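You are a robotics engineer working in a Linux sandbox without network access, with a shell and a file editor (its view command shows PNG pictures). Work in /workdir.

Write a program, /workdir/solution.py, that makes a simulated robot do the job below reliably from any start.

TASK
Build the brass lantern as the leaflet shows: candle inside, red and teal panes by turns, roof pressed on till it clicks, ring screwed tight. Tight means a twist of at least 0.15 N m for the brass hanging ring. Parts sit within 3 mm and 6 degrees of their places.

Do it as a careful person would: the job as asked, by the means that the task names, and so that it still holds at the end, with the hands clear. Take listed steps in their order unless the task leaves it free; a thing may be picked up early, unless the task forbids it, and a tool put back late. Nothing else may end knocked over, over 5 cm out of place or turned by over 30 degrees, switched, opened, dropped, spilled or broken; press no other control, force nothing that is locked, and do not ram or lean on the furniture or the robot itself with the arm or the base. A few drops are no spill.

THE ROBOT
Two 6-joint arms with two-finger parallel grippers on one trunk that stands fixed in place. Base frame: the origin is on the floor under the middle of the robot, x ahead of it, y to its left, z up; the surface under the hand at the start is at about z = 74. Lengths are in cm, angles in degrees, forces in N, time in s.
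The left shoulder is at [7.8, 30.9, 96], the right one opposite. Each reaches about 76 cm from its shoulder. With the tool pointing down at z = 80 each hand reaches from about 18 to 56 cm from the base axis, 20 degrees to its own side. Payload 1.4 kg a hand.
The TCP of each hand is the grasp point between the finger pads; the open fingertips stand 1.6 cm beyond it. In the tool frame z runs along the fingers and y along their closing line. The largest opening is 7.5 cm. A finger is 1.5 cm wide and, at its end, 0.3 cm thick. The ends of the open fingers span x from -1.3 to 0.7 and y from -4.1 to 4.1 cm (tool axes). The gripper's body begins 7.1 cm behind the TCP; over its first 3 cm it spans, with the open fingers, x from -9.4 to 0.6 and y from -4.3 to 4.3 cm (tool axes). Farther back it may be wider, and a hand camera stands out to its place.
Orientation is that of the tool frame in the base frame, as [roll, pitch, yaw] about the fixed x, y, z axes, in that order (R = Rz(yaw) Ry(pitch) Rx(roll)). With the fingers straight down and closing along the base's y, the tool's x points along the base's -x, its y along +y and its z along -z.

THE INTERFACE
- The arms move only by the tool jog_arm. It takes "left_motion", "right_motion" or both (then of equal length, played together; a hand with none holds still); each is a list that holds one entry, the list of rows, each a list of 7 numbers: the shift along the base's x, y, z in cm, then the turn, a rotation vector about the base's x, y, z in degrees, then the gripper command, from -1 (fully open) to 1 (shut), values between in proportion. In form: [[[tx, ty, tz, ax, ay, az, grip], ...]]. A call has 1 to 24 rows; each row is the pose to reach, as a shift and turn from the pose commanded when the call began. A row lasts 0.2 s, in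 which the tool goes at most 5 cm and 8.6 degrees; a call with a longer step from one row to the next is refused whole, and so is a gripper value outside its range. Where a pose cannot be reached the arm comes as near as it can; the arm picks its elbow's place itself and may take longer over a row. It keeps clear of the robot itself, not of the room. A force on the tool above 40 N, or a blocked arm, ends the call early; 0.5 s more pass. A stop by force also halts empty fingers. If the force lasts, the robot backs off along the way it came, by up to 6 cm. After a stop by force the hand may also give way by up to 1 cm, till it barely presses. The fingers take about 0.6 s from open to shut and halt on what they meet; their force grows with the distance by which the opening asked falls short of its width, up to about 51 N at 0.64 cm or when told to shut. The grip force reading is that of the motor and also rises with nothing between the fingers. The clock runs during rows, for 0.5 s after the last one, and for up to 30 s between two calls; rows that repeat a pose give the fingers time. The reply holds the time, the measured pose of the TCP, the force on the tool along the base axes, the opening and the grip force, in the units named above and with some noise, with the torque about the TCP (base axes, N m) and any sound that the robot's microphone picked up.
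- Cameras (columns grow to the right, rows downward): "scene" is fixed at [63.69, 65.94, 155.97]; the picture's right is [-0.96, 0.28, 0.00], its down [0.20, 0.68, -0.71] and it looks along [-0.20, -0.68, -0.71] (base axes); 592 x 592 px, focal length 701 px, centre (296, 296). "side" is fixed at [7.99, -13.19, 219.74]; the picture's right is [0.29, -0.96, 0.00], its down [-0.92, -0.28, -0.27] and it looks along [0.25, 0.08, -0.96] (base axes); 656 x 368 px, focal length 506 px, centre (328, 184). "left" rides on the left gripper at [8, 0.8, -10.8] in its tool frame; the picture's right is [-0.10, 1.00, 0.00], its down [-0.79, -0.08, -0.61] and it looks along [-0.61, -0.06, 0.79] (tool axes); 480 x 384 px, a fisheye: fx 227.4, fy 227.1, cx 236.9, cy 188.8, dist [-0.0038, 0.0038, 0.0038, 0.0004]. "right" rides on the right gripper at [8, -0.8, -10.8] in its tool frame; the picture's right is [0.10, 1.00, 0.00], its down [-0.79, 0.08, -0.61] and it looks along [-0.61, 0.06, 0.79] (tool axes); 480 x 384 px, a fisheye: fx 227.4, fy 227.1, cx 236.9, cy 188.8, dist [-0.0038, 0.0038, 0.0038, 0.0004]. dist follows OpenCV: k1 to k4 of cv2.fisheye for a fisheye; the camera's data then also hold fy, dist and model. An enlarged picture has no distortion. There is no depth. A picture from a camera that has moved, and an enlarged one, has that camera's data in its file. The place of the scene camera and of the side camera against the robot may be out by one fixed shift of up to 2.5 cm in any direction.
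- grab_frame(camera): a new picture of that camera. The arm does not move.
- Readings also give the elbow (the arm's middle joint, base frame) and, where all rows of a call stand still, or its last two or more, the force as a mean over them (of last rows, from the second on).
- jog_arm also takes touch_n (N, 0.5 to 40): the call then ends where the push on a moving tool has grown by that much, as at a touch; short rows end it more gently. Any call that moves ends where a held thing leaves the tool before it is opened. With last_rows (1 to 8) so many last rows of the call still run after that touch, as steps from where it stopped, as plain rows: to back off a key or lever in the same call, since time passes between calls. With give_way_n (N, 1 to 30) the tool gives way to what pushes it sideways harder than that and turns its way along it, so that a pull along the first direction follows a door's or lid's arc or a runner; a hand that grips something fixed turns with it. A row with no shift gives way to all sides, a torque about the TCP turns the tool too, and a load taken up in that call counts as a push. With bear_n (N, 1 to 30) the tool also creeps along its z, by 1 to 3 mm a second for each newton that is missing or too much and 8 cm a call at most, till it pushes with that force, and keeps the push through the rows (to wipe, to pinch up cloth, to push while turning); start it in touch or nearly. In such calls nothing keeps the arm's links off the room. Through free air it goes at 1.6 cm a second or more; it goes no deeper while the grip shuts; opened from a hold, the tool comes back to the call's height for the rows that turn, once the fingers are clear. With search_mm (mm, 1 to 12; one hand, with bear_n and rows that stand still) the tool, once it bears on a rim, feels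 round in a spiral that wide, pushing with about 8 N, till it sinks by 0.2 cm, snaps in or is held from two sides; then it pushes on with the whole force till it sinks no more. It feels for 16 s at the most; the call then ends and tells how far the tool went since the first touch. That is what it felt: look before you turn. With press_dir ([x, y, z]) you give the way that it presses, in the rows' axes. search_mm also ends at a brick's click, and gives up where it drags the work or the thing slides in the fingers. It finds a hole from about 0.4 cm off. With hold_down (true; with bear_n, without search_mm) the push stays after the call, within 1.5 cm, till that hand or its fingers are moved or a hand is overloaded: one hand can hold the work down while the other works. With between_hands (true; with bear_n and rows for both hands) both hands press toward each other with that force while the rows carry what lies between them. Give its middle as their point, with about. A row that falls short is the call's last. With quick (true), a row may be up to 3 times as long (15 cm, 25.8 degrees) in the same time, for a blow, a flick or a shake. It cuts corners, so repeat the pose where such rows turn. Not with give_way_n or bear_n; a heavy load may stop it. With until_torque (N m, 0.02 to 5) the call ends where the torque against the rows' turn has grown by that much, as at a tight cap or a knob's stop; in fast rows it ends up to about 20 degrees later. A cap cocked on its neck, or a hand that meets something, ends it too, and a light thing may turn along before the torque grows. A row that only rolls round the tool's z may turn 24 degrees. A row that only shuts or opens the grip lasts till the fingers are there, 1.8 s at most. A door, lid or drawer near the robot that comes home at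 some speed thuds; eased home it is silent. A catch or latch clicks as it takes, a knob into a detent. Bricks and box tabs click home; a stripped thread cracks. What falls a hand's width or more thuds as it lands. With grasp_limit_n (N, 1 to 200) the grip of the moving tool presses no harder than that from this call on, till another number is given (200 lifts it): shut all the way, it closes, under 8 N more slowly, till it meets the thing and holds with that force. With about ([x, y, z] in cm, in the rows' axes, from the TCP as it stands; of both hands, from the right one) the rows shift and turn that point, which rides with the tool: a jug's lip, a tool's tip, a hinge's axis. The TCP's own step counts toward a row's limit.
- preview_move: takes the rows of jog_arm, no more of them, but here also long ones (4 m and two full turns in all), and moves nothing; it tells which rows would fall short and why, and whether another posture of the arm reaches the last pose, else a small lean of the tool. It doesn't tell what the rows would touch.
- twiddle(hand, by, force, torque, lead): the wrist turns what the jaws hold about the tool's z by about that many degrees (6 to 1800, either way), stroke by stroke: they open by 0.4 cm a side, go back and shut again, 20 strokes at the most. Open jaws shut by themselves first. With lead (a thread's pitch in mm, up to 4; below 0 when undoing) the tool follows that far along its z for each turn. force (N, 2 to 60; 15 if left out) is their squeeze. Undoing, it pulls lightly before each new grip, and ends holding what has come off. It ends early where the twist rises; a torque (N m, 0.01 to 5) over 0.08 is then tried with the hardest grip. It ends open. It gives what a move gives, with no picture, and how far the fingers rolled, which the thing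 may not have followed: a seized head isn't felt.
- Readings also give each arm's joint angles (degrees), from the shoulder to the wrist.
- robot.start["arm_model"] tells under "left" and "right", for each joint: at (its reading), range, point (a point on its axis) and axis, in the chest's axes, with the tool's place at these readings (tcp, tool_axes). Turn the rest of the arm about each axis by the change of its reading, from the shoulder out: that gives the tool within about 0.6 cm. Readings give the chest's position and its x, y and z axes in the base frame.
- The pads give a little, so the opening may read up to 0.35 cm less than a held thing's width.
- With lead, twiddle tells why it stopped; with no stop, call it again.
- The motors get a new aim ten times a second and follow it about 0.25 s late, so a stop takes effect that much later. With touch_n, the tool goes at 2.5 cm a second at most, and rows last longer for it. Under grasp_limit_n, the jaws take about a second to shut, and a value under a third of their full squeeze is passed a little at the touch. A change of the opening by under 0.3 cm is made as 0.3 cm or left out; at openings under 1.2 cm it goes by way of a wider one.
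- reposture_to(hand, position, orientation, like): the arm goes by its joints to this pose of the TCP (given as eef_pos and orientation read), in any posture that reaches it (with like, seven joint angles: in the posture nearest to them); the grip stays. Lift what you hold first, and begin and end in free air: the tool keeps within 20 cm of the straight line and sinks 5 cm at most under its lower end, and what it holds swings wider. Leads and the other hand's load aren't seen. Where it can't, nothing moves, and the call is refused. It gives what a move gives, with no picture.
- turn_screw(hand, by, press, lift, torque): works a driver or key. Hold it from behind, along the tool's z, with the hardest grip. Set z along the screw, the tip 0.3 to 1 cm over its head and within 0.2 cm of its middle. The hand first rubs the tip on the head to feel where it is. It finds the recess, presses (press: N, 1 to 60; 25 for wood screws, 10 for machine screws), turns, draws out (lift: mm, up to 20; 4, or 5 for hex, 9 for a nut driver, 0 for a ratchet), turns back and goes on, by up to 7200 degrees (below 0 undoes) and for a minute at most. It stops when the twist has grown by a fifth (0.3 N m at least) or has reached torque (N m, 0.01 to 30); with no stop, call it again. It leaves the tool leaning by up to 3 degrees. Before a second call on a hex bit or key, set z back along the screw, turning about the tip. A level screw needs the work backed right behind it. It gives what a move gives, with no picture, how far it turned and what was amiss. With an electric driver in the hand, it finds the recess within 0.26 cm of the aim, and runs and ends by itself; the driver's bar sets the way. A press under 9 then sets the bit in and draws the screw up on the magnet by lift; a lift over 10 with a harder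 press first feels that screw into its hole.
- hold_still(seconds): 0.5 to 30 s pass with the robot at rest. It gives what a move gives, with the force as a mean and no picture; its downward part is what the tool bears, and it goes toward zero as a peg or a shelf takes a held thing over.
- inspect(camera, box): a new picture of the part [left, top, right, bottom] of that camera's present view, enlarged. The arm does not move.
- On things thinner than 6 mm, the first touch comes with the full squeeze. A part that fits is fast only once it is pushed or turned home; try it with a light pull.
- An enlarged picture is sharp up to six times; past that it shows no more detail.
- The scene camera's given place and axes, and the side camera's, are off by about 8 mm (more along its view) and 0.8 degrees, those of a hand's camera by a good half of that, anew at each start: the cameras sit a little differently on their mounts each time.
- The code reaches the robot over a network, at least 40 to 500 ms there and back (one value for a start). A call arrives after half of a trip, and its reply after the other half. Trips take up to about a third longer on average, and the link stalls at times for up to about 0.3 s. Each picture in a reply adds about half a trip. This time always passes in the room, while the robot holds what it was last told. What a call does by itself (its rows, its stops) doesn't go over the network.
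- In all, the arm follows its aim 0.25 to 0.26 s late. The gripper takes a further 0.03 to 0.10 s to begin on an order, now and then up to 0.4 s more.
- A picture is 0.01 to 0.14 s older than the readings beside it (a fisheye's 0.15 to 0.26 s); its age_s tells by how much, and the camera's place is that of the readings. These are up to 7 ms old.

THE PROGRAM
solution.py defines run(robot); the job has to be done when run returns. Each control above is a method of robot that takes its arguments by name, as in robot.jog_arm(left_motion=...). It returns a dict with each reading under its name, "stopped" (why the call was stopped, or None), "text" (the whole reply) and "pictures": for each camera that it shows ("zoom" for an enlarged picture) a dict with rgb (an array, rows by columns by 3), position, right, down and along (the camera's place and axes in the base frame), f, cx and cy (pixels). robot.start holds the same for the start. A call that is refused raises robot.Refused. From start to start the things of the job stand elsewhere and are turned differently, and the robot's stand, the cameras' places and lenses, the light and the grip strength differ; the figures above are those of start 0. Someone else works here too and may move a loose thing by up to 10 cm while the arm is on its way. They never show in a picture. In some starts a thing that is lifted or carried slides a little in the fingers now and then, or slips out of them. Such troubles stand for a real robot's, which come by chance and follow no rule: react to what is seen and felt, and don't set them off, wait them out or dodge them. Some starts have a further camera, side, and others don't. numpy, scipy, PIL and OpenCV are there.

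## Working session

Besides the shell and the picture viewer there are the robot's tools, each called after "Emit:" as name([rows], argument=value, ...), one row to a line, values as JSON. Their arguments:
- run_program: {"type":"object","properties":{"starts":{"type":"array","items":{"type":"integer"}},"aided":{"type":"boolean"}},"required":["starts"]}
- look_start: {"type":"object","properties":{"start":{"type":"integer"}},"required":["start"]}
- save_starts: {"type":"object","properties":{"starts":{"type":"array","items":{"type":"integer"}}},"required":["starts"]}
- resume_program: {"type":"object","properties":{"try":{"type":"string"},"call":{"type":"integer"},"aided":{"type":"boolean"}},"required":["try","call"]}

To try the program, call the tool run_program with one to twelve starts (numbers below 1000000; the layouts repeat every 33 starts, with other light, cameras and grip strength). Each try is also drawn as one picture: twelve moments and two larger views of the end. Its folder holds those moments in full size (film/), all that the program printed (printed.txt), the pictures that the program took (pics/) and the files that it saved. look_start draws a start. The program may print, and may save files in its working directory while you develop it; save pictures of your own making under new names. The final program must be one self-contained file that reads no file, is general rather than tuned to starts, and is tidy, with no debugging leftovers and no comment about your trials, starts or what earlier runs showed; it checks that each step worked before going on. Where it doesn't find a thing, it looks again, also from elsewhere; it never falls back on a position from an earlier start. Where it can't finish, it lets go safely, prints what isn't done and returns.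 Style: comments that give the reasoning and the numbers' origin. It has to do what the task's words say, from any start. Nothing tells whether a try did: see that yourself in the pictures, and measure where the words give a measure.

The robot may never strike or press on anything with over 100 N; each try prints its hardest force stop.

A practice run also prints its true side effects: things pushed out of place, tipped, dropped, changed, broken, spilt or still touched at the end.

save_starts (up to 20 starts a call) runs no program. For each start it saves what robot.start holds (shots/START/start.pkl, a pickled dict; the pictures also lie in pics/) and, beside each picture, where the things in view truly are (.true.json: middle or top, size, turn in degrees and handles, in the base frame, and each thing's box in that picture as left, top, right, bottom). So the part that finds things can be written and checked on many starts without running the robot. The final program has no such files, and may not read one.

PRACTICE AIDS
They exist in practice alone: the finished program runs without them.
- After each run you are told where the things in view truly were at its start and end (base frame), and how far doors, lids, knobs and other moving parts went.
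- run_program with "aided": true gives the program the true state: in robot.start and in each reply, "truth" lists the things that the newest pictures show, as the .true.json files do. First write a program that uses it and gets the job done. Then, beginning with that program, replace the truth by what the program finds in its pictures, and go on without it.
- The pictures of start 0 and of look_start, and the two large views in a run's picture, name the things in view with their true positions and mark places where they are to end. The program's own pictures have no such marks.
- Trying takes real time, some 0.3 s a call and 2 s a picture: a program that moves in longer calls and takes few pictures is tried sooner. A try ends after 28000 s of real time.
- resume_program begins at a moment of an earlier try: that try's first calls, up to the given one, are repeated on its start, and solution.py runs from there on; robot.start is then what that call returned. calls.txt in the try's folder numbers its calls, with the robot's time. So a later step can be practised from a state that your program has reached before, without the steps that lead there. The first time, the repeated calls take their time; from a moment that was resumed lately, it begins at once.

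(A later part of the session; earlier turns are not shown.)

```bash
        for arm in self.arms.values():
            arm.open_to(5.5)
            self.sight_fingers(arm)
            arm.open_to(7.5)
            for distance, turn, tilt in ((36, 0, 25), (30, -45, 12), (29, 0, 0), (30, 45, 12), (30, 20, 36)):
                self.visit(arm, "frame", distance, turn * SIDE[arm.hand], tilt)
            self.park(arm)


E
cat > dev/debug.py <<'E'

# ======== development harness ========
import time as _time, pickle as _pickle, traceback as _tb, os as _os
np.set_printoptions(precision=2,suppress=True,linewidth=200)
_log=open('log.txt','w'); _os.makedirs('fit',exist_ok=True)
class _R:
    n=0; t=0; truth={}
    def __init__(s,r): s.r=r; s.start=r.start; s.Refused=r.Refused; s.rec=[]; _R.me=s; s.tr(r.start)
    def tr(s,o):
        if o.get('truth'): _R.last=o['truth']
        for t in o.get('truth') or []: _R.truth[t['name']]=t
    def __getattr__(s,k):
        def f(**kw):
            _R.n+=1
            o=getattr(s.r,k)(**kw); _R.t=o.get('time_s',_R.t); s.tr(o)
            s.rec.append((k,kw,{**o,'pictures':{c:{a:b for a,b in p.items() if a!='rgb'} for c,p in o['pictures'].items()}}))
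            extra=[l for l in o['text'].split('\n') if k in('jog_arm','hold_still','twiddle') and not l.startswith(('left_','right_','time_s','chest','stops so far','left joints allow','right joints allow'))]
            if extra: dbg('!!',k,extra)
            return o
        return f
def dbg(*a): print('[%d %.0fs]'%(_R.n,_R.t),*[round(float(x),2) if isinstance(x,(float,np.floating)) else x for x in a],file=_log,flush=True)
_vi=View.__init__
def _vinit(s,*a): _vi(s,*a); s.n=_R.n; s.best={}
View.__init__=_vinit
_rf=View.refine
def _refine(s,shape,T,*a,**k):
    f=_rf(s,shape,T,*a,**k); key=len(shape.ends)
    if key not in s.best or f.quality>=s.best[key][0]-.02:
        s.best[key]=(f.quality,s.outline(shape,f.T,5,True))
        im=cv2.resize(s.rgb,None,fx=1.5,fy=1.5,interpolation=cv2.INTER_CUBIC)
        for q,o in s.best.values():
            for u,out in zip(o.pixels,o.outer): cv2.circle(im,tuple(np.rint(((u+.5)*1.5-.5)*16).astype(int).tolist()),14,(0,255,0) if out else (0,200,255),-1,cv2.LINE_AA,4)
        if s.camera in SIDE: im=np.ascontiguousarray(im[::-1,::-1])
        cv2.putText(im,'%d %s '%(s.n,s.camera)+' '.join('%.2f'%q for q,o in s.best.values()),(5,28),0,1,(255,255,0),2)
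        cv2.imwrite('fit/%04d.jpg'%s.n,im[...,::-1],[1,80])
    return f
View.refine=_refine
_TN={'frame':'brass lantern frame','roof':'brass lantern roof','candle':'short battery candle','bead':'red glass bead','ring':'brass hanging ring','rack':'pane rack'}
_add=Survey.add
def _sadd(s,view,name,fit):
    _add(s,view,name,fit); g=s.sightings[-1]
    m=norm(s.miss(g,np.r_[s.value[g.camera],s.value.get(g.key,[])]))
    t=_R.truth.get(_TN.get(name)); e=''
    if t: v=s.value[g.key]; e=np.r_[v[:2]-t['centre'][:2],wrap(v[2]-t['yaw']-90*(name=='rack'),PERIOD[name] or 1e-3)]
    dbg('  seen',view.camera,name,'q',fit.quality,'miss',m,s.value.get(g.key,''),e)
Survey.add=_sadd
def _trace(cls,name):
    f=getattr(cls,name)
    def g(s,*a,**k):
        d=[getattr(x,'hand',x) for x in a if isinstance(x,(str,int,float,Arm))]
        if name!='sight': dbg('>',name,*d)
        try: r=f(s,*a,**k)
        except Trouble as e: dbg('TROUBLE in',name,e); raise
        if r is False: dbg('  FALSE',name,*d)
        return r
    setattr(cls,name,g)
for _n in ('sight','find'): _trace(Bench,_n)
for _n in globals().get('TRACE',()):
    if hasattr(Job,_n): _trace(Job,_n)
_run=run
def run(robot):
    r=_R(robot); t=_time.time(); c=_time.process_time()
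    try: _run(r)
    except Exception: dbg(_tb.format_exc()); print(_tb.format_exc()[-400:])
    dbg('real',_time.time()-t,'cpu',_time.process_time()-c)
    _pickle.dump((robot.start,r.rec),open('rec.pkl','wb'))
E
cat > dev/e5.py <<'E'
def run(robot):
    b=Bench(robot); b.take_stock()
    for h in SIDE: dbg(h,b.survey.value[h])
    L,R=b.arms['left'],b.arms['right']
    b.visit(L,'rack',30); b.park(L)
    for n in ('candle','roof','bead','ring'): b.visit(R,n)
    b.visit(R,'frame')
    F=b.place('frame'); hd=R.heading_to(F)
    a=hd+wrap(yaw_of(F)-hd,60)
    G=tool_at(F[:3,3]+rot([0,0,a+120])@[6.5,0,10.3],a+30,30) if a<hd else tool_at(F[:3,3]+rot([0,0,a-120])@[6.5,0,10.3],a-30,30)
    dbg('room',R.room(G,up(5)@G))
    R.open_to(4); b.travel(R,up(5)@G); b.sight('right','frame',F); R.glide(G); R.settle(G); R.shut(50); dbg('open',R.opening,R.lag(),R.force)
    F2=standing(46,0,yaw_of(F)+(-40 if a<hd else 40)); G2=F2@inv(F)@G
    R.glide(G2,.6); dbg('lag',R.lag(),R.force,R.torque,R.opening); R.settle(G2,tries=3); dbg('lag',R.lag(),R.force,R.torque,R.opening,offset(G2,R.tool()))
    R.glide(R.tool()); R.open_to(4); R.glide(up(6)@R.tool()); b.survey.put('frame',F2); dbg(F2[:3,3],yaw_of(F2)); b.visit(R,'frame')
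E
cat src/[1-6]*.py dev/e5.py dev/debug.py > solution.py; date
```

```text
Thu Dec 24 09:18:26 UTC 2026
```

Emit:
run_program(starts=[1,18], aided=true)

```text
start 1: the program ran to its end; ended at 73 s after 56 calls; force stops 0; side effects: none; picture: runs/007_start1/film.png
truly, at the start (base frame, cm): brass lantern frame middle [57.8, 2.2, 79.6], turned 155.0 degrees; short battery candle middle [32.0, -11.8, 78.3], turned 126.0 degrees; red glass pane middle [41.8, 43.2, 79.4], turned -121.0 degrees; teal glass pane middle [50.4, 38.0, 79.4], turned -121.0 degrees; red glass pane middle [37.7, 36.3, 79.4], turned -121.0 degrees; teal glass pane middle [46.3, 31.2, 79.4], turned -121.0 degrees; red glass pane middle [33.6, 29.5, 79.4], turned -121.0 degrees; teal glass pane middle [42.2, 24.3, 79.4], turned -121.0 degrees; red glass bead middle [42.9, -23.4, 75.2], turned 32.0 degrees; brass lantern roof middle [61.5, -21.4, 79.3], turned -180.0 degrees; brass hanging ring middle [32.2, -28.2, 76.6], turned -166.0 degrees; pane rack middle [42.0, 33.7, 75.1], turned -121.0 degrees
truly, at the end (base frame, cm): brass lantern frame middle [57.8, 2.2, 79.6], turned 155.0 degrees; short battery candle middle [32.0, -11.8, 78.3], turned 126.0 degrees; red glass pane middle [41.8, 43.2, 79.4], turned -121.0 degrees; teal glass pane middle [50.4, 38.0, 79.4], turned -121.0 degrees; red glass pane middle [37.7, 36.3, 79.4], turned -121.0 degrees; teal glass pane middle [46.3, 31.2, 79.4], turned -121.0 degrees; red glass pane middle [33.6, 29.5, 79.4], turned -121.0 degrees; teal glass pane middle [42.2, 24.3, 79.4], turned -121.0 degrees; red glass bead middle [42.9, -23.4, 75.2], turned 32.0 degrees; brass lantern roof middle [61.5, -21.4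, 79.3], turned -180.0 degrees; brass hanging ring middle [32.2, -28.2, 76.6], turned -166.0 degrees; pane rack middle [42.0, 33.7, 75.1], turned -121.0 degrees; lantern leaflet middle [82.9, 8.7, 87.3], turned -89.0 degrees
  ~~~~^^^
  File "solution.py", line 974, in run
    R.open_to(4); b.travel(R,up(5)@G); b.sight('right','frame',F); R.glide(G); R.settle(G); R.shut(50); dbg('open',R.opening,R.lag(),R.force)
                  ~~~~~~~~^^^^^^^^^^^
  File "solution.py", line 813, in travel
    raise Trouble("a place is out of the %s arm's reach" % arm.hand)
<run_path>.Trouble: a place is out of the right arm's reach

start 18: the program ran to its end; ended at 102 s after 76 calls; force stops 0; side effects: none; picture: runs/007_start18/film.png
truly, at the start (base frame, cm): brass lantern frame middle [55.3, -4.6, 79.6], turned -11.0 degrees; short battery candle middle [53.9, -21.7, 78.3], turned 49.0 degrees; red glass pane middle [41.6, 30.5, 79.4], turned -90.0 degrees; teal glass pane middle [51.6, 30.4, 79.4], turned -90.0 degrees; red glass pane middle [41.6, 22.5, 79.4], turned -90.0 degrees; teal glass pane middle [51.6, 22.4, 79.4], turned -90.0 degrees; red glass pane middle [41.6, 14.5, 79.4], turned -90.0 degrees; teal glass pane middle [51.6, 14.4, 79.4], turned -90.0 degrees; red glass bead middle [51.8, -30.2, 75.2], turned 17.0 degrees; brass lantern roof middle [70.6, -34.9, 79.3], turned -112.0 degrees; brass hanging ring middle [49.4, -37.1, 76.6], turned -61.0 degrees; pane rack middle [46.6, 22.4, 75.1], turned -90.0 degrees
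truly, at the end (base frame, cm): brass lantern frame middle [46.7, 0.1, 79.6], turned 26.0 degrees; short battery candle middle [53.9, -21.7, 78.3], turned 49.0 degrees; red glass pane middle [41.6, 30.5, 79.4], turned -90.0 degrees; teal glass pane middle [51.6, 30.4, 79.4], turned -90.0 degrees; red glass pane middle [41.6, 22.5, 79.4], turned -90.0 degrees; teal glass pane middle [51.6, 22.4, 79.4], turned -90.0 degrees; red glass pane middle [41.6, 14.5, 79.4], turned -90.0 degrees; teal glass pane middle [51.6, 14.4, 79.4], turned -90.0 degrees; red glass bead middle [51.8, -30.2, 75.2], turned 17.0 degrees; brass lantern roof middle [70.6, -34.9, 79.3], turned -112.0 degrees; brass hanging ring middle [49.4, -37.1, 76.6], turned -61.0 degrees; pane rack middle [46.6, 22.4, 75.1], turned -90.0 degrees; lantern leaflet middle [85.6, 1.6, 87.3], turned -108.0 degrees
```

```bash
cd /workdir; cat runs/007_start1/log.txt; tail -22 runs/007_start18/log.txt
```

```text
[6 6s] > find frame
[7 6s]   seen scene frame q 0.76 miss 0.09 [55.39  1.78 34.22] [-2.41 -0.42 -0.78]
[8 6s]   seen scene frame q 0.84 miss 0.27 [55.39  1.79 34.21] [-2.41 -0.41 -0.79]
[9 6s]   seen right frame q 0.84 miss 0.08 [57.92  2.16 35.  ] [ 0.12 -0.04 -0.  ]
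[10 6s]   seen left frame q 0.83 miss 0.1 [57.44  2.02 34.83] [-0.36 -0.18 -0.17]
[11 6s]   seen side frame q 0.78 miss 0.07 [57.53  2.15 34.88] [-0.27 -0.05 -0.12]
[11 6s] > find roof
[12 6s]   seen right roof q 0.9 miss 0.45 [ 61.24 -21.52  60.67] [-0.26 -0.12  0.67]
[12 6s] > find rack
[13 6s]   seen left rack q 0.88 miss 0.6 [ 41.67  33.66 -30.94] [-0.33 -0.04  0.06]
[13 6s] > find candle
[14 6s]   seen right candle q 0.87 miss 2.72 [ 31.64 -12.2    0.48] [-0.36 -0.4  -0.  ]
[14 6s] > find bead
[15 6s]   seen scene bead q 0.71 miss 1.82 [ 42.56 -23.84  -0.3 ] [-0.34 -0.44  0.  ]
[15 6s] > find ring
[16 6s]   seen right ring q 0.82 miss 1.1 [ 31.97 -28.5   14.91] [-0.23 -0.3   0.91]
[18 11s]   seen left None q 0.87 miss 0.43  
[21 16s]   seen left frame q 0.85 miss 5.09 [57.58  2.15 34.85] [-0.22 -0.05 -0.15]
[23 19s]   seen left frame q 0.8 miss 1.86 [57.53  2.15 34.85] [-0.27 -0.05 -0.15]
[24 19s]   seen left frame q 0.78 miss 1.08 [57.53  2.16 34.85] [-0.27 -0.04 -0.15]
[26 25s]   seen left frame q 0.84 miss 5.13 [57.6   2.28 34.85] [-0.2   0.08 -0.15]
[28 28s]   seen left frame q 0.8 miss 2.58 [57.42  2.18 34.83] [-0.38 -0.02 -0.17]
[31 32s]   seen right None q 0.85 miss 0.42  
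[34 37s]   seen right frame q 0.83 miss 0.91 [57.87  2.15 34.85] [ 0.07 -0.05 -0.15]
[36 40s]   seen right frame q 0.84 miss 0.7 [57.69  2.33 34.77] [-0.11  0.13 -0.23]
[37 40s]   seen right frame q 0.84 miss 0.4 [57.67  2.35 34.76] [-0.13  0.15 -0.24]
[39 44s]   seen right frame q 0.84 miss 3.0 [57.58  2.44 34.7 ] [-0.22  0.24 -0.3 ]
[41 46s]   seen right frame q 0.8 miss 2.27 [57.6   2.43 34.72] [-0.2   0.23 -0.28]
[42 50s] left [-1.03  0.16  0.35  2.44 -1.34  1.89 -0.04  0.3   0.5  -0.36 -0.33 -0.48  0.45  0.08  0.05]
[42 50s] right [-0.13 -0.12 -0.65 -3.12 -0.28  0.91  0.42  0.06 -0.53 -0.14  0.05  0.42 -1.85 -0.09 -0.13]
[44 53s]   seen left rack q 0.89 miss 7.07 [ 41.36  34.   -30.94] [-0.64  0.3   0.06]
[47 58s]   seen right candle q 0.86 miss 3.27 [ 31.69 -11.61   1.73] [-0.31  0.19  0.  ]
[49 62s]   seen right roof q 0.87 miss 2.66 [ 61.26 -21.44  60.38] [-0.24 -0.04  0.38]
[51 64s]   seen right bead q 0.59 miss 3.45 [ 42.74 -23.2    0.59] [-0.16  0.2   0.  ]
[53 67s]   seen right ring q 0.81 miss 2.32 [ 31.84 -28.21  14.08] [-0.36 -0.01  0.08]
[55 71s]   seen right frame q 0.82 miss 1.64 [57.6   2.4  34.73] [-0.2   0.2  -0.27]
[55 71s] room -1.24
[56 73s] Traceback (most recent call last):
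  File "solution.py", line 1040, in run
    try: _run(r)
         ~~~~^^^
  File "solution.py", line 974, in run
    R.open_to(4); b.travel(R,up(5)@G); b.sight('right','frame',F); R.glide(G); R.settle(G); R.shut(50); dbg('open',R.opening,R.lag(),R.force)
                  ~~~~~~~~^^^^^^^^^^^
  File "solution.py", line 813, in travel
    raise Trouble("a place is out of the %s arm's reach" % arm.hand)
<run_path>.Trouble: a place is out of the right arm's reach

[56 73s] real 103.71 cpu 6.24
[36 36s]   seen right None q 0.88 miss 0.22  
[39 40s]   seen right frame q 0.87 miss 1.88 [55.27 -4.75 49.11] [-0.03 -0.15  0.11]
[41 44s]   seen right frame q 0.83 miss 1.47 [55.25 -4.75 49.08] [-0.05 -0.15  0.08]
[43 48s]   seen right frame q 0.88 miss 2.76 [55.21 -4.75 49.04] [-0.09 -0.15  0.04]
[45 51s]   seen right frame q 0.85 miss 1.8 [55.19 -4.77 49.03] [-0.11 -0.17  0.03]
[47 54s]   seen right frame q 0.82 miss 2.78 [55.19 -4.76 49.03] [-0.11 -0.16  0.03]
[48 58s] left [-0.14  0.09 -0.05  2.    0.39 -1.6  -0.41  0.08  0.71 -0.2   0.01 -0.06  0.65 -0.28 -0.15]
[48 58s] right [-0.81 -0.11 -0.43  2.   -0.33  0.39  0.5  -0.1   0.17 -0.1   0.12 -0.    0.2   0.11 -0.25]
[50 60s]   seen left rack q 0.88 miss 3.23 [46.53 22.3  -0.8 ] [-0.07 -0.1  -0.8 ]
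[53 66s]   seen right candle q 0.85 miss 2.45 [ 53.48 -21.88  -2.26] [-0.42 -0.18  0.  ]
[55 70s]   seen right roof q 0.9 miss 3.7 [ 70.19 -35.46   7.35] [-0.41 -0.56 -0.65]
[57 72s]   seen right bead q 0.6 miss 4.24 [ 51.68 -30.39  -1.32] [-0.12 -0.19 -0.  ]
[59 75s]   seen right ring q 0.83 miss 3.14 [ 48.91 -37.5  118.97] [-0.49 -0.4  -0.03]
[61 79s]   seen right frame q 0.86 miss 2.13 [55.19 -4.76 49.03] [-0.11 -0.16  0.03]
[61 79s] room 4.35
[64 82s]   seen right frame q 0.76 miss 3.05 [55.16 -4.76 49.  ] [-0.14 -0.16  0.  ]
[67 88s] open 1.52 [-0.04  0.48 -0.26 -0.13  0.19  0.32] [-2.5 -0.9 -0.3]
[68 92s] lag [ 0.61  0.   -0.    2.54 -1.5  -0.83] [ 1.2 -0.8 -1.3] [ 0.    0.09 -0.17] 1.52
[71 95s] lag [ 0.65 -0.05 -0.25  2.9  -2.18 -0.18] [ 2.7  0.1 -1.6] [-0.03 -0.05 -0.16] 1.52 [ 0.02 -0.13  0.05  0.21 -0.02 -0.45]
[74 99s] [46.  0. 74.] 89.03
[76 102s]   seen right frame q 0.85 miss 3.3 [46.46  0.04 85.78] [-0.24 -0.06 -0.22]
[76 102s] real 141.1 cpu 8.4
```

```bash
cd /workdir && ls && wc -l src/* dev/* && cat src/1_geometry.py src/2_shapes.py
```

```text
dev
mont.py
pics
runs
shots
solution.py
src
start0
  142 src/1_geometry.py
  122 src/2_shapes.py
  261 src/3_vision.py
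  104 src/4_world.py
  121 src/5_arm.py
  212 src/6_bench.py
   66 dev/debug.py
   29 dev/e1.py
   26 dev/e2.py
   26 dev/e3.py
   32 dev/e4.py
   15 dev/e5.py
   42 dev/ex.py
   48 dev/kin.py
   38 dev/shapes0.py
   40 dev/tools.py
  204 dev/vis.py
 1528 total
"""Builds the brass lantern: candle, red panes, teal panes, roof, bead, hanging ring.

The fits are about a millimetre wide, while the arms' readings are off by degrees. So each part is located by
laying a model of its edges over enlarged pictures, the same sightings calibrate arms and cameras, and a held part
is brought to its seat by what a picture of both shows. Lengths are in cm, angles in degrees, poses 4x4 matrices.
"""
import itertools
from types import SimpleNamespace

import cv2
import numpy as np
from numpy.linalg import inv, norm
from scipy.spatial import ConvexHull
from scipy.spatial.transform import Rotation

TABLE = 74.0  # height of the table, from the robot's description; calibration takes up what it is off by


class Trouble(Exception):
    """A step can't be done."""


# ---------------------------------------------------------------------------------------------------- geometry

def rot(vector):
    return cv2.Rodrigues(np.radians(np.asarray(vector, float)))[0]


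def rotvec(R):
    return np.degrees(Rotation.from_matrix(R).as_rotvec())


def pose(p=(0, 0, 0), R=np.eye(3)):
    T = np.eye(4)
    T[:3, :3], T[:3, 3] = R, p
    return T


def spin(angle):
    return pose(R=rot([0, 0, angle]))


def up(height):
    return pose([0, 0, height])


def standing(x, y, yaw=0.0):
    return pose([x, y, TABLE]) @ spin(yaw)


def apply(T, points):
    return np.asarray(points, float) @ T[:3, :3].T + T[:3, 3]


def nudge(T, d):
    """T shifted by d[:3] and turned by d[3:], in its own axes."""
    return T @ pose(d[:3], rot(d[3:]))


def offset(A, B):
    """The nudge that takes A to B."""
    D = inv(A) @ B
    return np.r_[D[:3, 3], rotvec(D[:3, :3])]


def carried(T):
    """The matrix that turns a small nudge of a frame into the nudge of what is fixed at T in that frame."""
    R = T[:3, :3].T
    return np.block([[R, R @ np.radians(np.cross(np.eye(3), T[:3, 3]).T)], [np.zeros((3, 3)), R]])


def unit(v):
    return v / (norm(v, axis=-1, keepdims=True) + 1e-12)


def bearing(v):
    return np.degrees(np.arctan2(v[1], v[0]))


def yaw_of(T):
    return bearing(T[:3, 0])


def lean_of(T):
    return np.degrees(np.arccos(np.clip(T[2, 2], -1, 1)))


def wrap(angle, period=360):
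    return (angle + period / 2) % period - period / 2


def ramp(x, zero, one):
    return np.clip((x - zero) / (one - zero), 0, 1)


# -------------------------------------------------------------------------------------------------- kinematics
# Link lengths and joint ranges are those of robot.start["arm_model"], without its fixed third joint.

SIDE = {"left": -1, "right": 1}
UPPER_ARM, FOREARM, FOREARM_CRANK = 26.4, np.hypot(24.5, 6.0), np.degrees(np.arctan2(6.0, 24.5))
JOINT_MIN = np.array([-148.0, -88, 2, -88, 2, -118])
JOINT_MAX = np.array([173.0, 118, 175, 88, 178, 118])
LEVEL_TOOL = np.array([[0, 0, 1.0], [0, 1, 0], [-1, 0, 0]])


def shoulder(hand):
    return np.array([6.0, -30.0 * SIDE[hand], 96.0])


def forward(hand, q):
    s = SIDE[hand]
    R = rot([0, 0, s * q[0]])
    p = shoulder(hand) + R @ [2, 0, 0]
    for turn, link in (([0, q[1], 0], [0, 0, UPPER_ARM]), ([0, q[2] - 90, 0], [24.5, 0, 6]),
                       ([0, q[3], 0], [7.4, 0, 0]), ([0, 0, s * (90 - q[4])], [16.63, 0, 0]),
                       ([s * q[5], 0, 0], [0, 0, -4.4])):
        R = R @ rot(turn)
        p = p + R @ link
    return pose(p, R @ LEVEL_TOOL)


def inverse(hand, T):
    """The joint angles for tool pose T with the elbow up, and how much farther the arm could stretch."""
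    s = SIDE[hand]
    wrist = apply(T, [-4.4, 0, -16.63]) - shoulder(hand)
    R = rot([0, 0, -bearing(wrist)]) @ T[:3, :3] @ LEVEL_TOOL.T
    pitch, swing, roll = np.arctan2(-R[2, 0], R[0, 0]), np.arcsin(np.clip(R[1, 0], -1, 1)), np.arctan2(-R[1, 2], R[1, 1])
    out, high = norm(wrist[:2]) - 2 - 7.4 * np.cos(pitch), wrist[2] + 7.4 * np.sin(pitch)
    span = np.hypot(out, high)
    bend = np.arccos(np.clip((span ** 2 - UPPER_ARM ** 2 - FOREARM ** 2) / (2 * UPPER_ARM * FOREARM), -1, 1))
    lift = np.arctan2(out, high) - np.arctan2(FOREARM * np.sin(bend), UPPER_ARM + FOREARM * np.cos(bend))
    lift, bend, pitch, swing, roll = np.degrees([lift, bend, pitch, swing, roll])
    elbow = bend + FOREARM_CRANK
    return (np.array([s * bearing(wrist), lift, elbow, pitch - lift - elbow + 90, 90 - s * swing, s * roll]),
            UPPER_ARM + FOREARM - span)


def tool_at(p, heading, tilt):
    """The tool at p with its closing line level and its fingers raised by tilt from straight down, toward heading."""
    return pose(p, rot([0, 0, heading]) @ rot([0, 90 - tilt, 0]) @ LEVEL_TOOL)


# ------------------------------------------------------------------------------------------------------ shapes
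# Sizes were measured on enlarged pictures of the kit. Each part's origin is the middle of its foot.

BRASS, RED, TEAL, WAX, WOOD, BLACK = range(6)


class Shape:
    """Edges, each with the normals of its two faces and its paint, and the triangles that can hide things."""

    def __init__(self, ends, normals, paint, triangles):
        self.ends, self.normals, self.paint, self.triangles = ends, normals, paint, triangles

    def __add__(self, other):
        return Shape(*map(np.concatenate, zip(vars(self).values(), vars(other).values())))

    def at(self, T):
        return Shape(apply(T, self.ends), self.normals @ T[:3, :3].T, self.paint, apply(T, self.triangles))

    def corners(self):
        return self.ends.reshape(-1, 3)


def loft(rings, paint, caps=True, convex=True):
    """The skin over a stack of counter-clockwise rings of points."""
    n, k = np.shape(rings)[:2]
    V = np.reshape(rings, (-1, 3)).astype(float)
    faces = [[i * k + j, i * k + (j + 1) % k, (i + 1) * k + (j + 1) % k, (i + 1) * k + j]
             for i in range(n - 1) for j in range(k)]
    lids = [list(range(k))[::-1], list(range((n - 1) * k, n * k))] if caps else []
    sides = {}
    for face in faces + lids:
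        normal = unit(np.cross(V[face], np.roll(V[face], -1, 0)).sum(0))
        for a, b in zip(face, face[1:] + face[:1]):
            sides.setdefault((min(a, b), max(a, b)), []).append(normal)
    sides = {edge: normals for edge, normals in sides.items() if len(normals) == 2}
    triangles = [[f[0], a, b] for f in faces + (lids if convex else []) for a, b in zip(f[1:], f[2:])]
    return Shape(V[np.array(list(sides))], np.array(list(sides.values())), np.full(len(sides), paint), V[triangles])


def lathe(profile, corners, paint, caps=True):
    """A round or many-sided body from (radius, height) pairs."""
    a = np.arange(corners) * 2 * np.pi / corners
    return loft([np.c_[r * np.cos(a), r * np.sin(a), np.full(corners, z)] for r, z in profile], paint, caps)


def block(low, high, paint):
    (x0, y0, z0), (x1, y1, z1) = low, high
    return loft([[(x0, y0, z), (x1, y0, z), (x1, y1, z), (x0, y1, z)] for z in (z0, z1)], paint)


FLOOR, POST_TOP = 1.8, 11.3  # heights in the frame
PANE_RADIUS = 5.8  # from the frame's axis to the middle of a groove
PANE_WIDTH, PANE_HEIGHT = 5.4, 9.3
NECK_TOP, STUD_TOP = 7.6, 10.7  # heights on the roof
BEAD_HEIGHT = 2.4
EYE_HEIGHT = 3.2  # middle of the hanging ring's loop


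def frame_shape():
    def section(groove, z):
        half = [(0.51, -2.25), (groove, -2.25), (groove, -2.78), (-groove, -2.78), (-groove, -2.25), (-0.51, -2.25)]
        half = apply(spin(30), [(PANE_RADIUS + x, y, z) for x, y in half])
        outer, inner = (PANE_RADIUS + np.array([0.51, -0.51])) / np.cos(np.pi / 6)
        return [(outer, 0, z), *half, (inner, 0, z), *(half[::-1] * [1, -1, 1])]

    post = loft([section(0.205, FLOOR), section(0.205, 11.0), section(0.345, POST_TOP)], BRASS, convex=False)
    base = lathe([(8.31, 0), (8.31, 0.5), (7.62, FLOOR)], 6, BRASS)
    cup = lathe([(2.76, FLOOR), (2.76, 2.7), (2.51, 2.7), (2.25, FLOOR)], 24, BRASS, caps=False)
    return sum((post.at(spin(60 * k)) for k in range(6)), base + cup)


def bead_shape():
    a = np.linspace(-1, 1, 7) * np.arcsin(1.2 / 1.61)
    belly = zip(1.675 * np.cos(a), 1.2 + 1.61 * np.sin(a))
    return lathe([(0.43, 0.2), (0.56, 0), *belly, (0.56, BEAD_HEIGHT), (0.43, 2.2), (0.43, 0.2)], 24, RED, caps=False)


def ring_shape():
    a = np.radians(np.arange(12) * 30)
    wire = np.c_[1.5 + 0.345 * np.cos(a), 0.345 * np.sin(a), 0 * a]
    loop = loft([wire @ rot([0, 90 - 30 * k, 0]).T + [0, 0, EYE_HEIGHT] for k in range(13)], BRASS, caps=False)
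    return lathe([(1.1, 0), (1.1, 1.2), (0.7, 1.6)], 24, BRASS) + loop


def rack_shape():
    rails = (block((row + x, -12, 0.8), (row + x + 0.76, 12, 2.2), WOOD) for row in (-5, 5) for x in (-1, 0.24))
    return sum(rails, block((-7.5, -12, 0), (7.5, 12, 0.8), WOOD))


def fingers_shape(opening):
    """In the tool's frame. Per level: near and far edge along x, inner and outer face along y, and z."""
    levels = ((0.64, -6.14, 0.29, 2.2, -4.8), (0.7, -2.9, 0.04, 0.71, -1.2), (0.62, -0.67, -0.02, 0.25, 1.37))
    rings = np.array([[(far, inner, z), (near, inner, z), (0.5, outer, z), (far, outer, z)]
                      for near, far, inner, outer, z in levels]) + [0, opening / 2, 0]
    return loft(rings, BLACK, caps=False) + loft(rings[:, ::-1] * [1, -1, 1], BLACK, caps=False)


PALM = block((-9.4, -6.2, -12), (0.7, 6.2, -4.8), BLACK)
SHAPES = {
    "frame": frame_shape(),
    "candle": (lathe([(2.21, 0), (2.21, 6.3), (2.0, 6.5)], 24, WAX)
               + lathe([(0.37, 6.5), (0.5, 7.0), (0.09, 8.5)], 14, WOOD)),
    "roof": (lathe([(7.85, 0), (7.85, 1.2), (5.77, 1.26), (5.77, 2.8), (4.61, 4.09), (3.0, 5.0), (1.5, 5.5),
                    (1.5, NECK_TOP)], 6, BRASS)
             + lathe([(0.395, NECK_TOP), (0.395, 10.53), (0.29, STUD_TOP)], 16, BRASS)),
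    "bead": bead_shape(),
    "ring": ring_shape(),
    "rack": rack_shape(),
    "red pane": block((-0.15, -PANE_WIDTH / 2, 0), (0.15, PANE_WIDTH / 2, PANE_HEIGHT), RED),
    "teal pane": block((-0.15, -PANE_WIDTH / 2, 0), (0.15, PANE_WIDTH / 2, PANE_HEIGHT), TEAL),
}
# The turn about its axis after which a thing looks the same; 0 for round things.
PERIOD = {"frame": 60, "roof": 60, "candle": 0, "bead": 0, "ring": 180, "rack": 360, "red pane": 180, "teal pane": 180}
# Upright cylinders (x, y, radius, top) that enclose a thing, for keeping the hands clear of it.
BULK = {"frame": [(0, 0, 8.3, FLOOR), (0, 0, 7.3, POST_TOP)], "candle": [(0, 0, 2.2, 6.5), (0, 0, 0.5, 8.6)],
        "roof": [(0, 0, 7.85, 1.3), (0, 0, 5.8, 3.4), (0, 0, 4, 5.2), (0, 0, 1.5, NECK_TOP), (0, 0, 0.4, STUD_TOP)],
        "bead": [(0, 0, 1.7, BEAD_HEIGHT)], "ring": [(0, 0, 1.9, 5.1)],
        "rack": [(x, y, 5, 2.2) for x in (-4, 4) for y in (-8, 0, 8)],
        "red pane": [(0, y, 1, PANE_HEIGHT) for y in (-1.8, 0, 1.8)]}
BULK["teal pane"] = BULK["red pane"]
```

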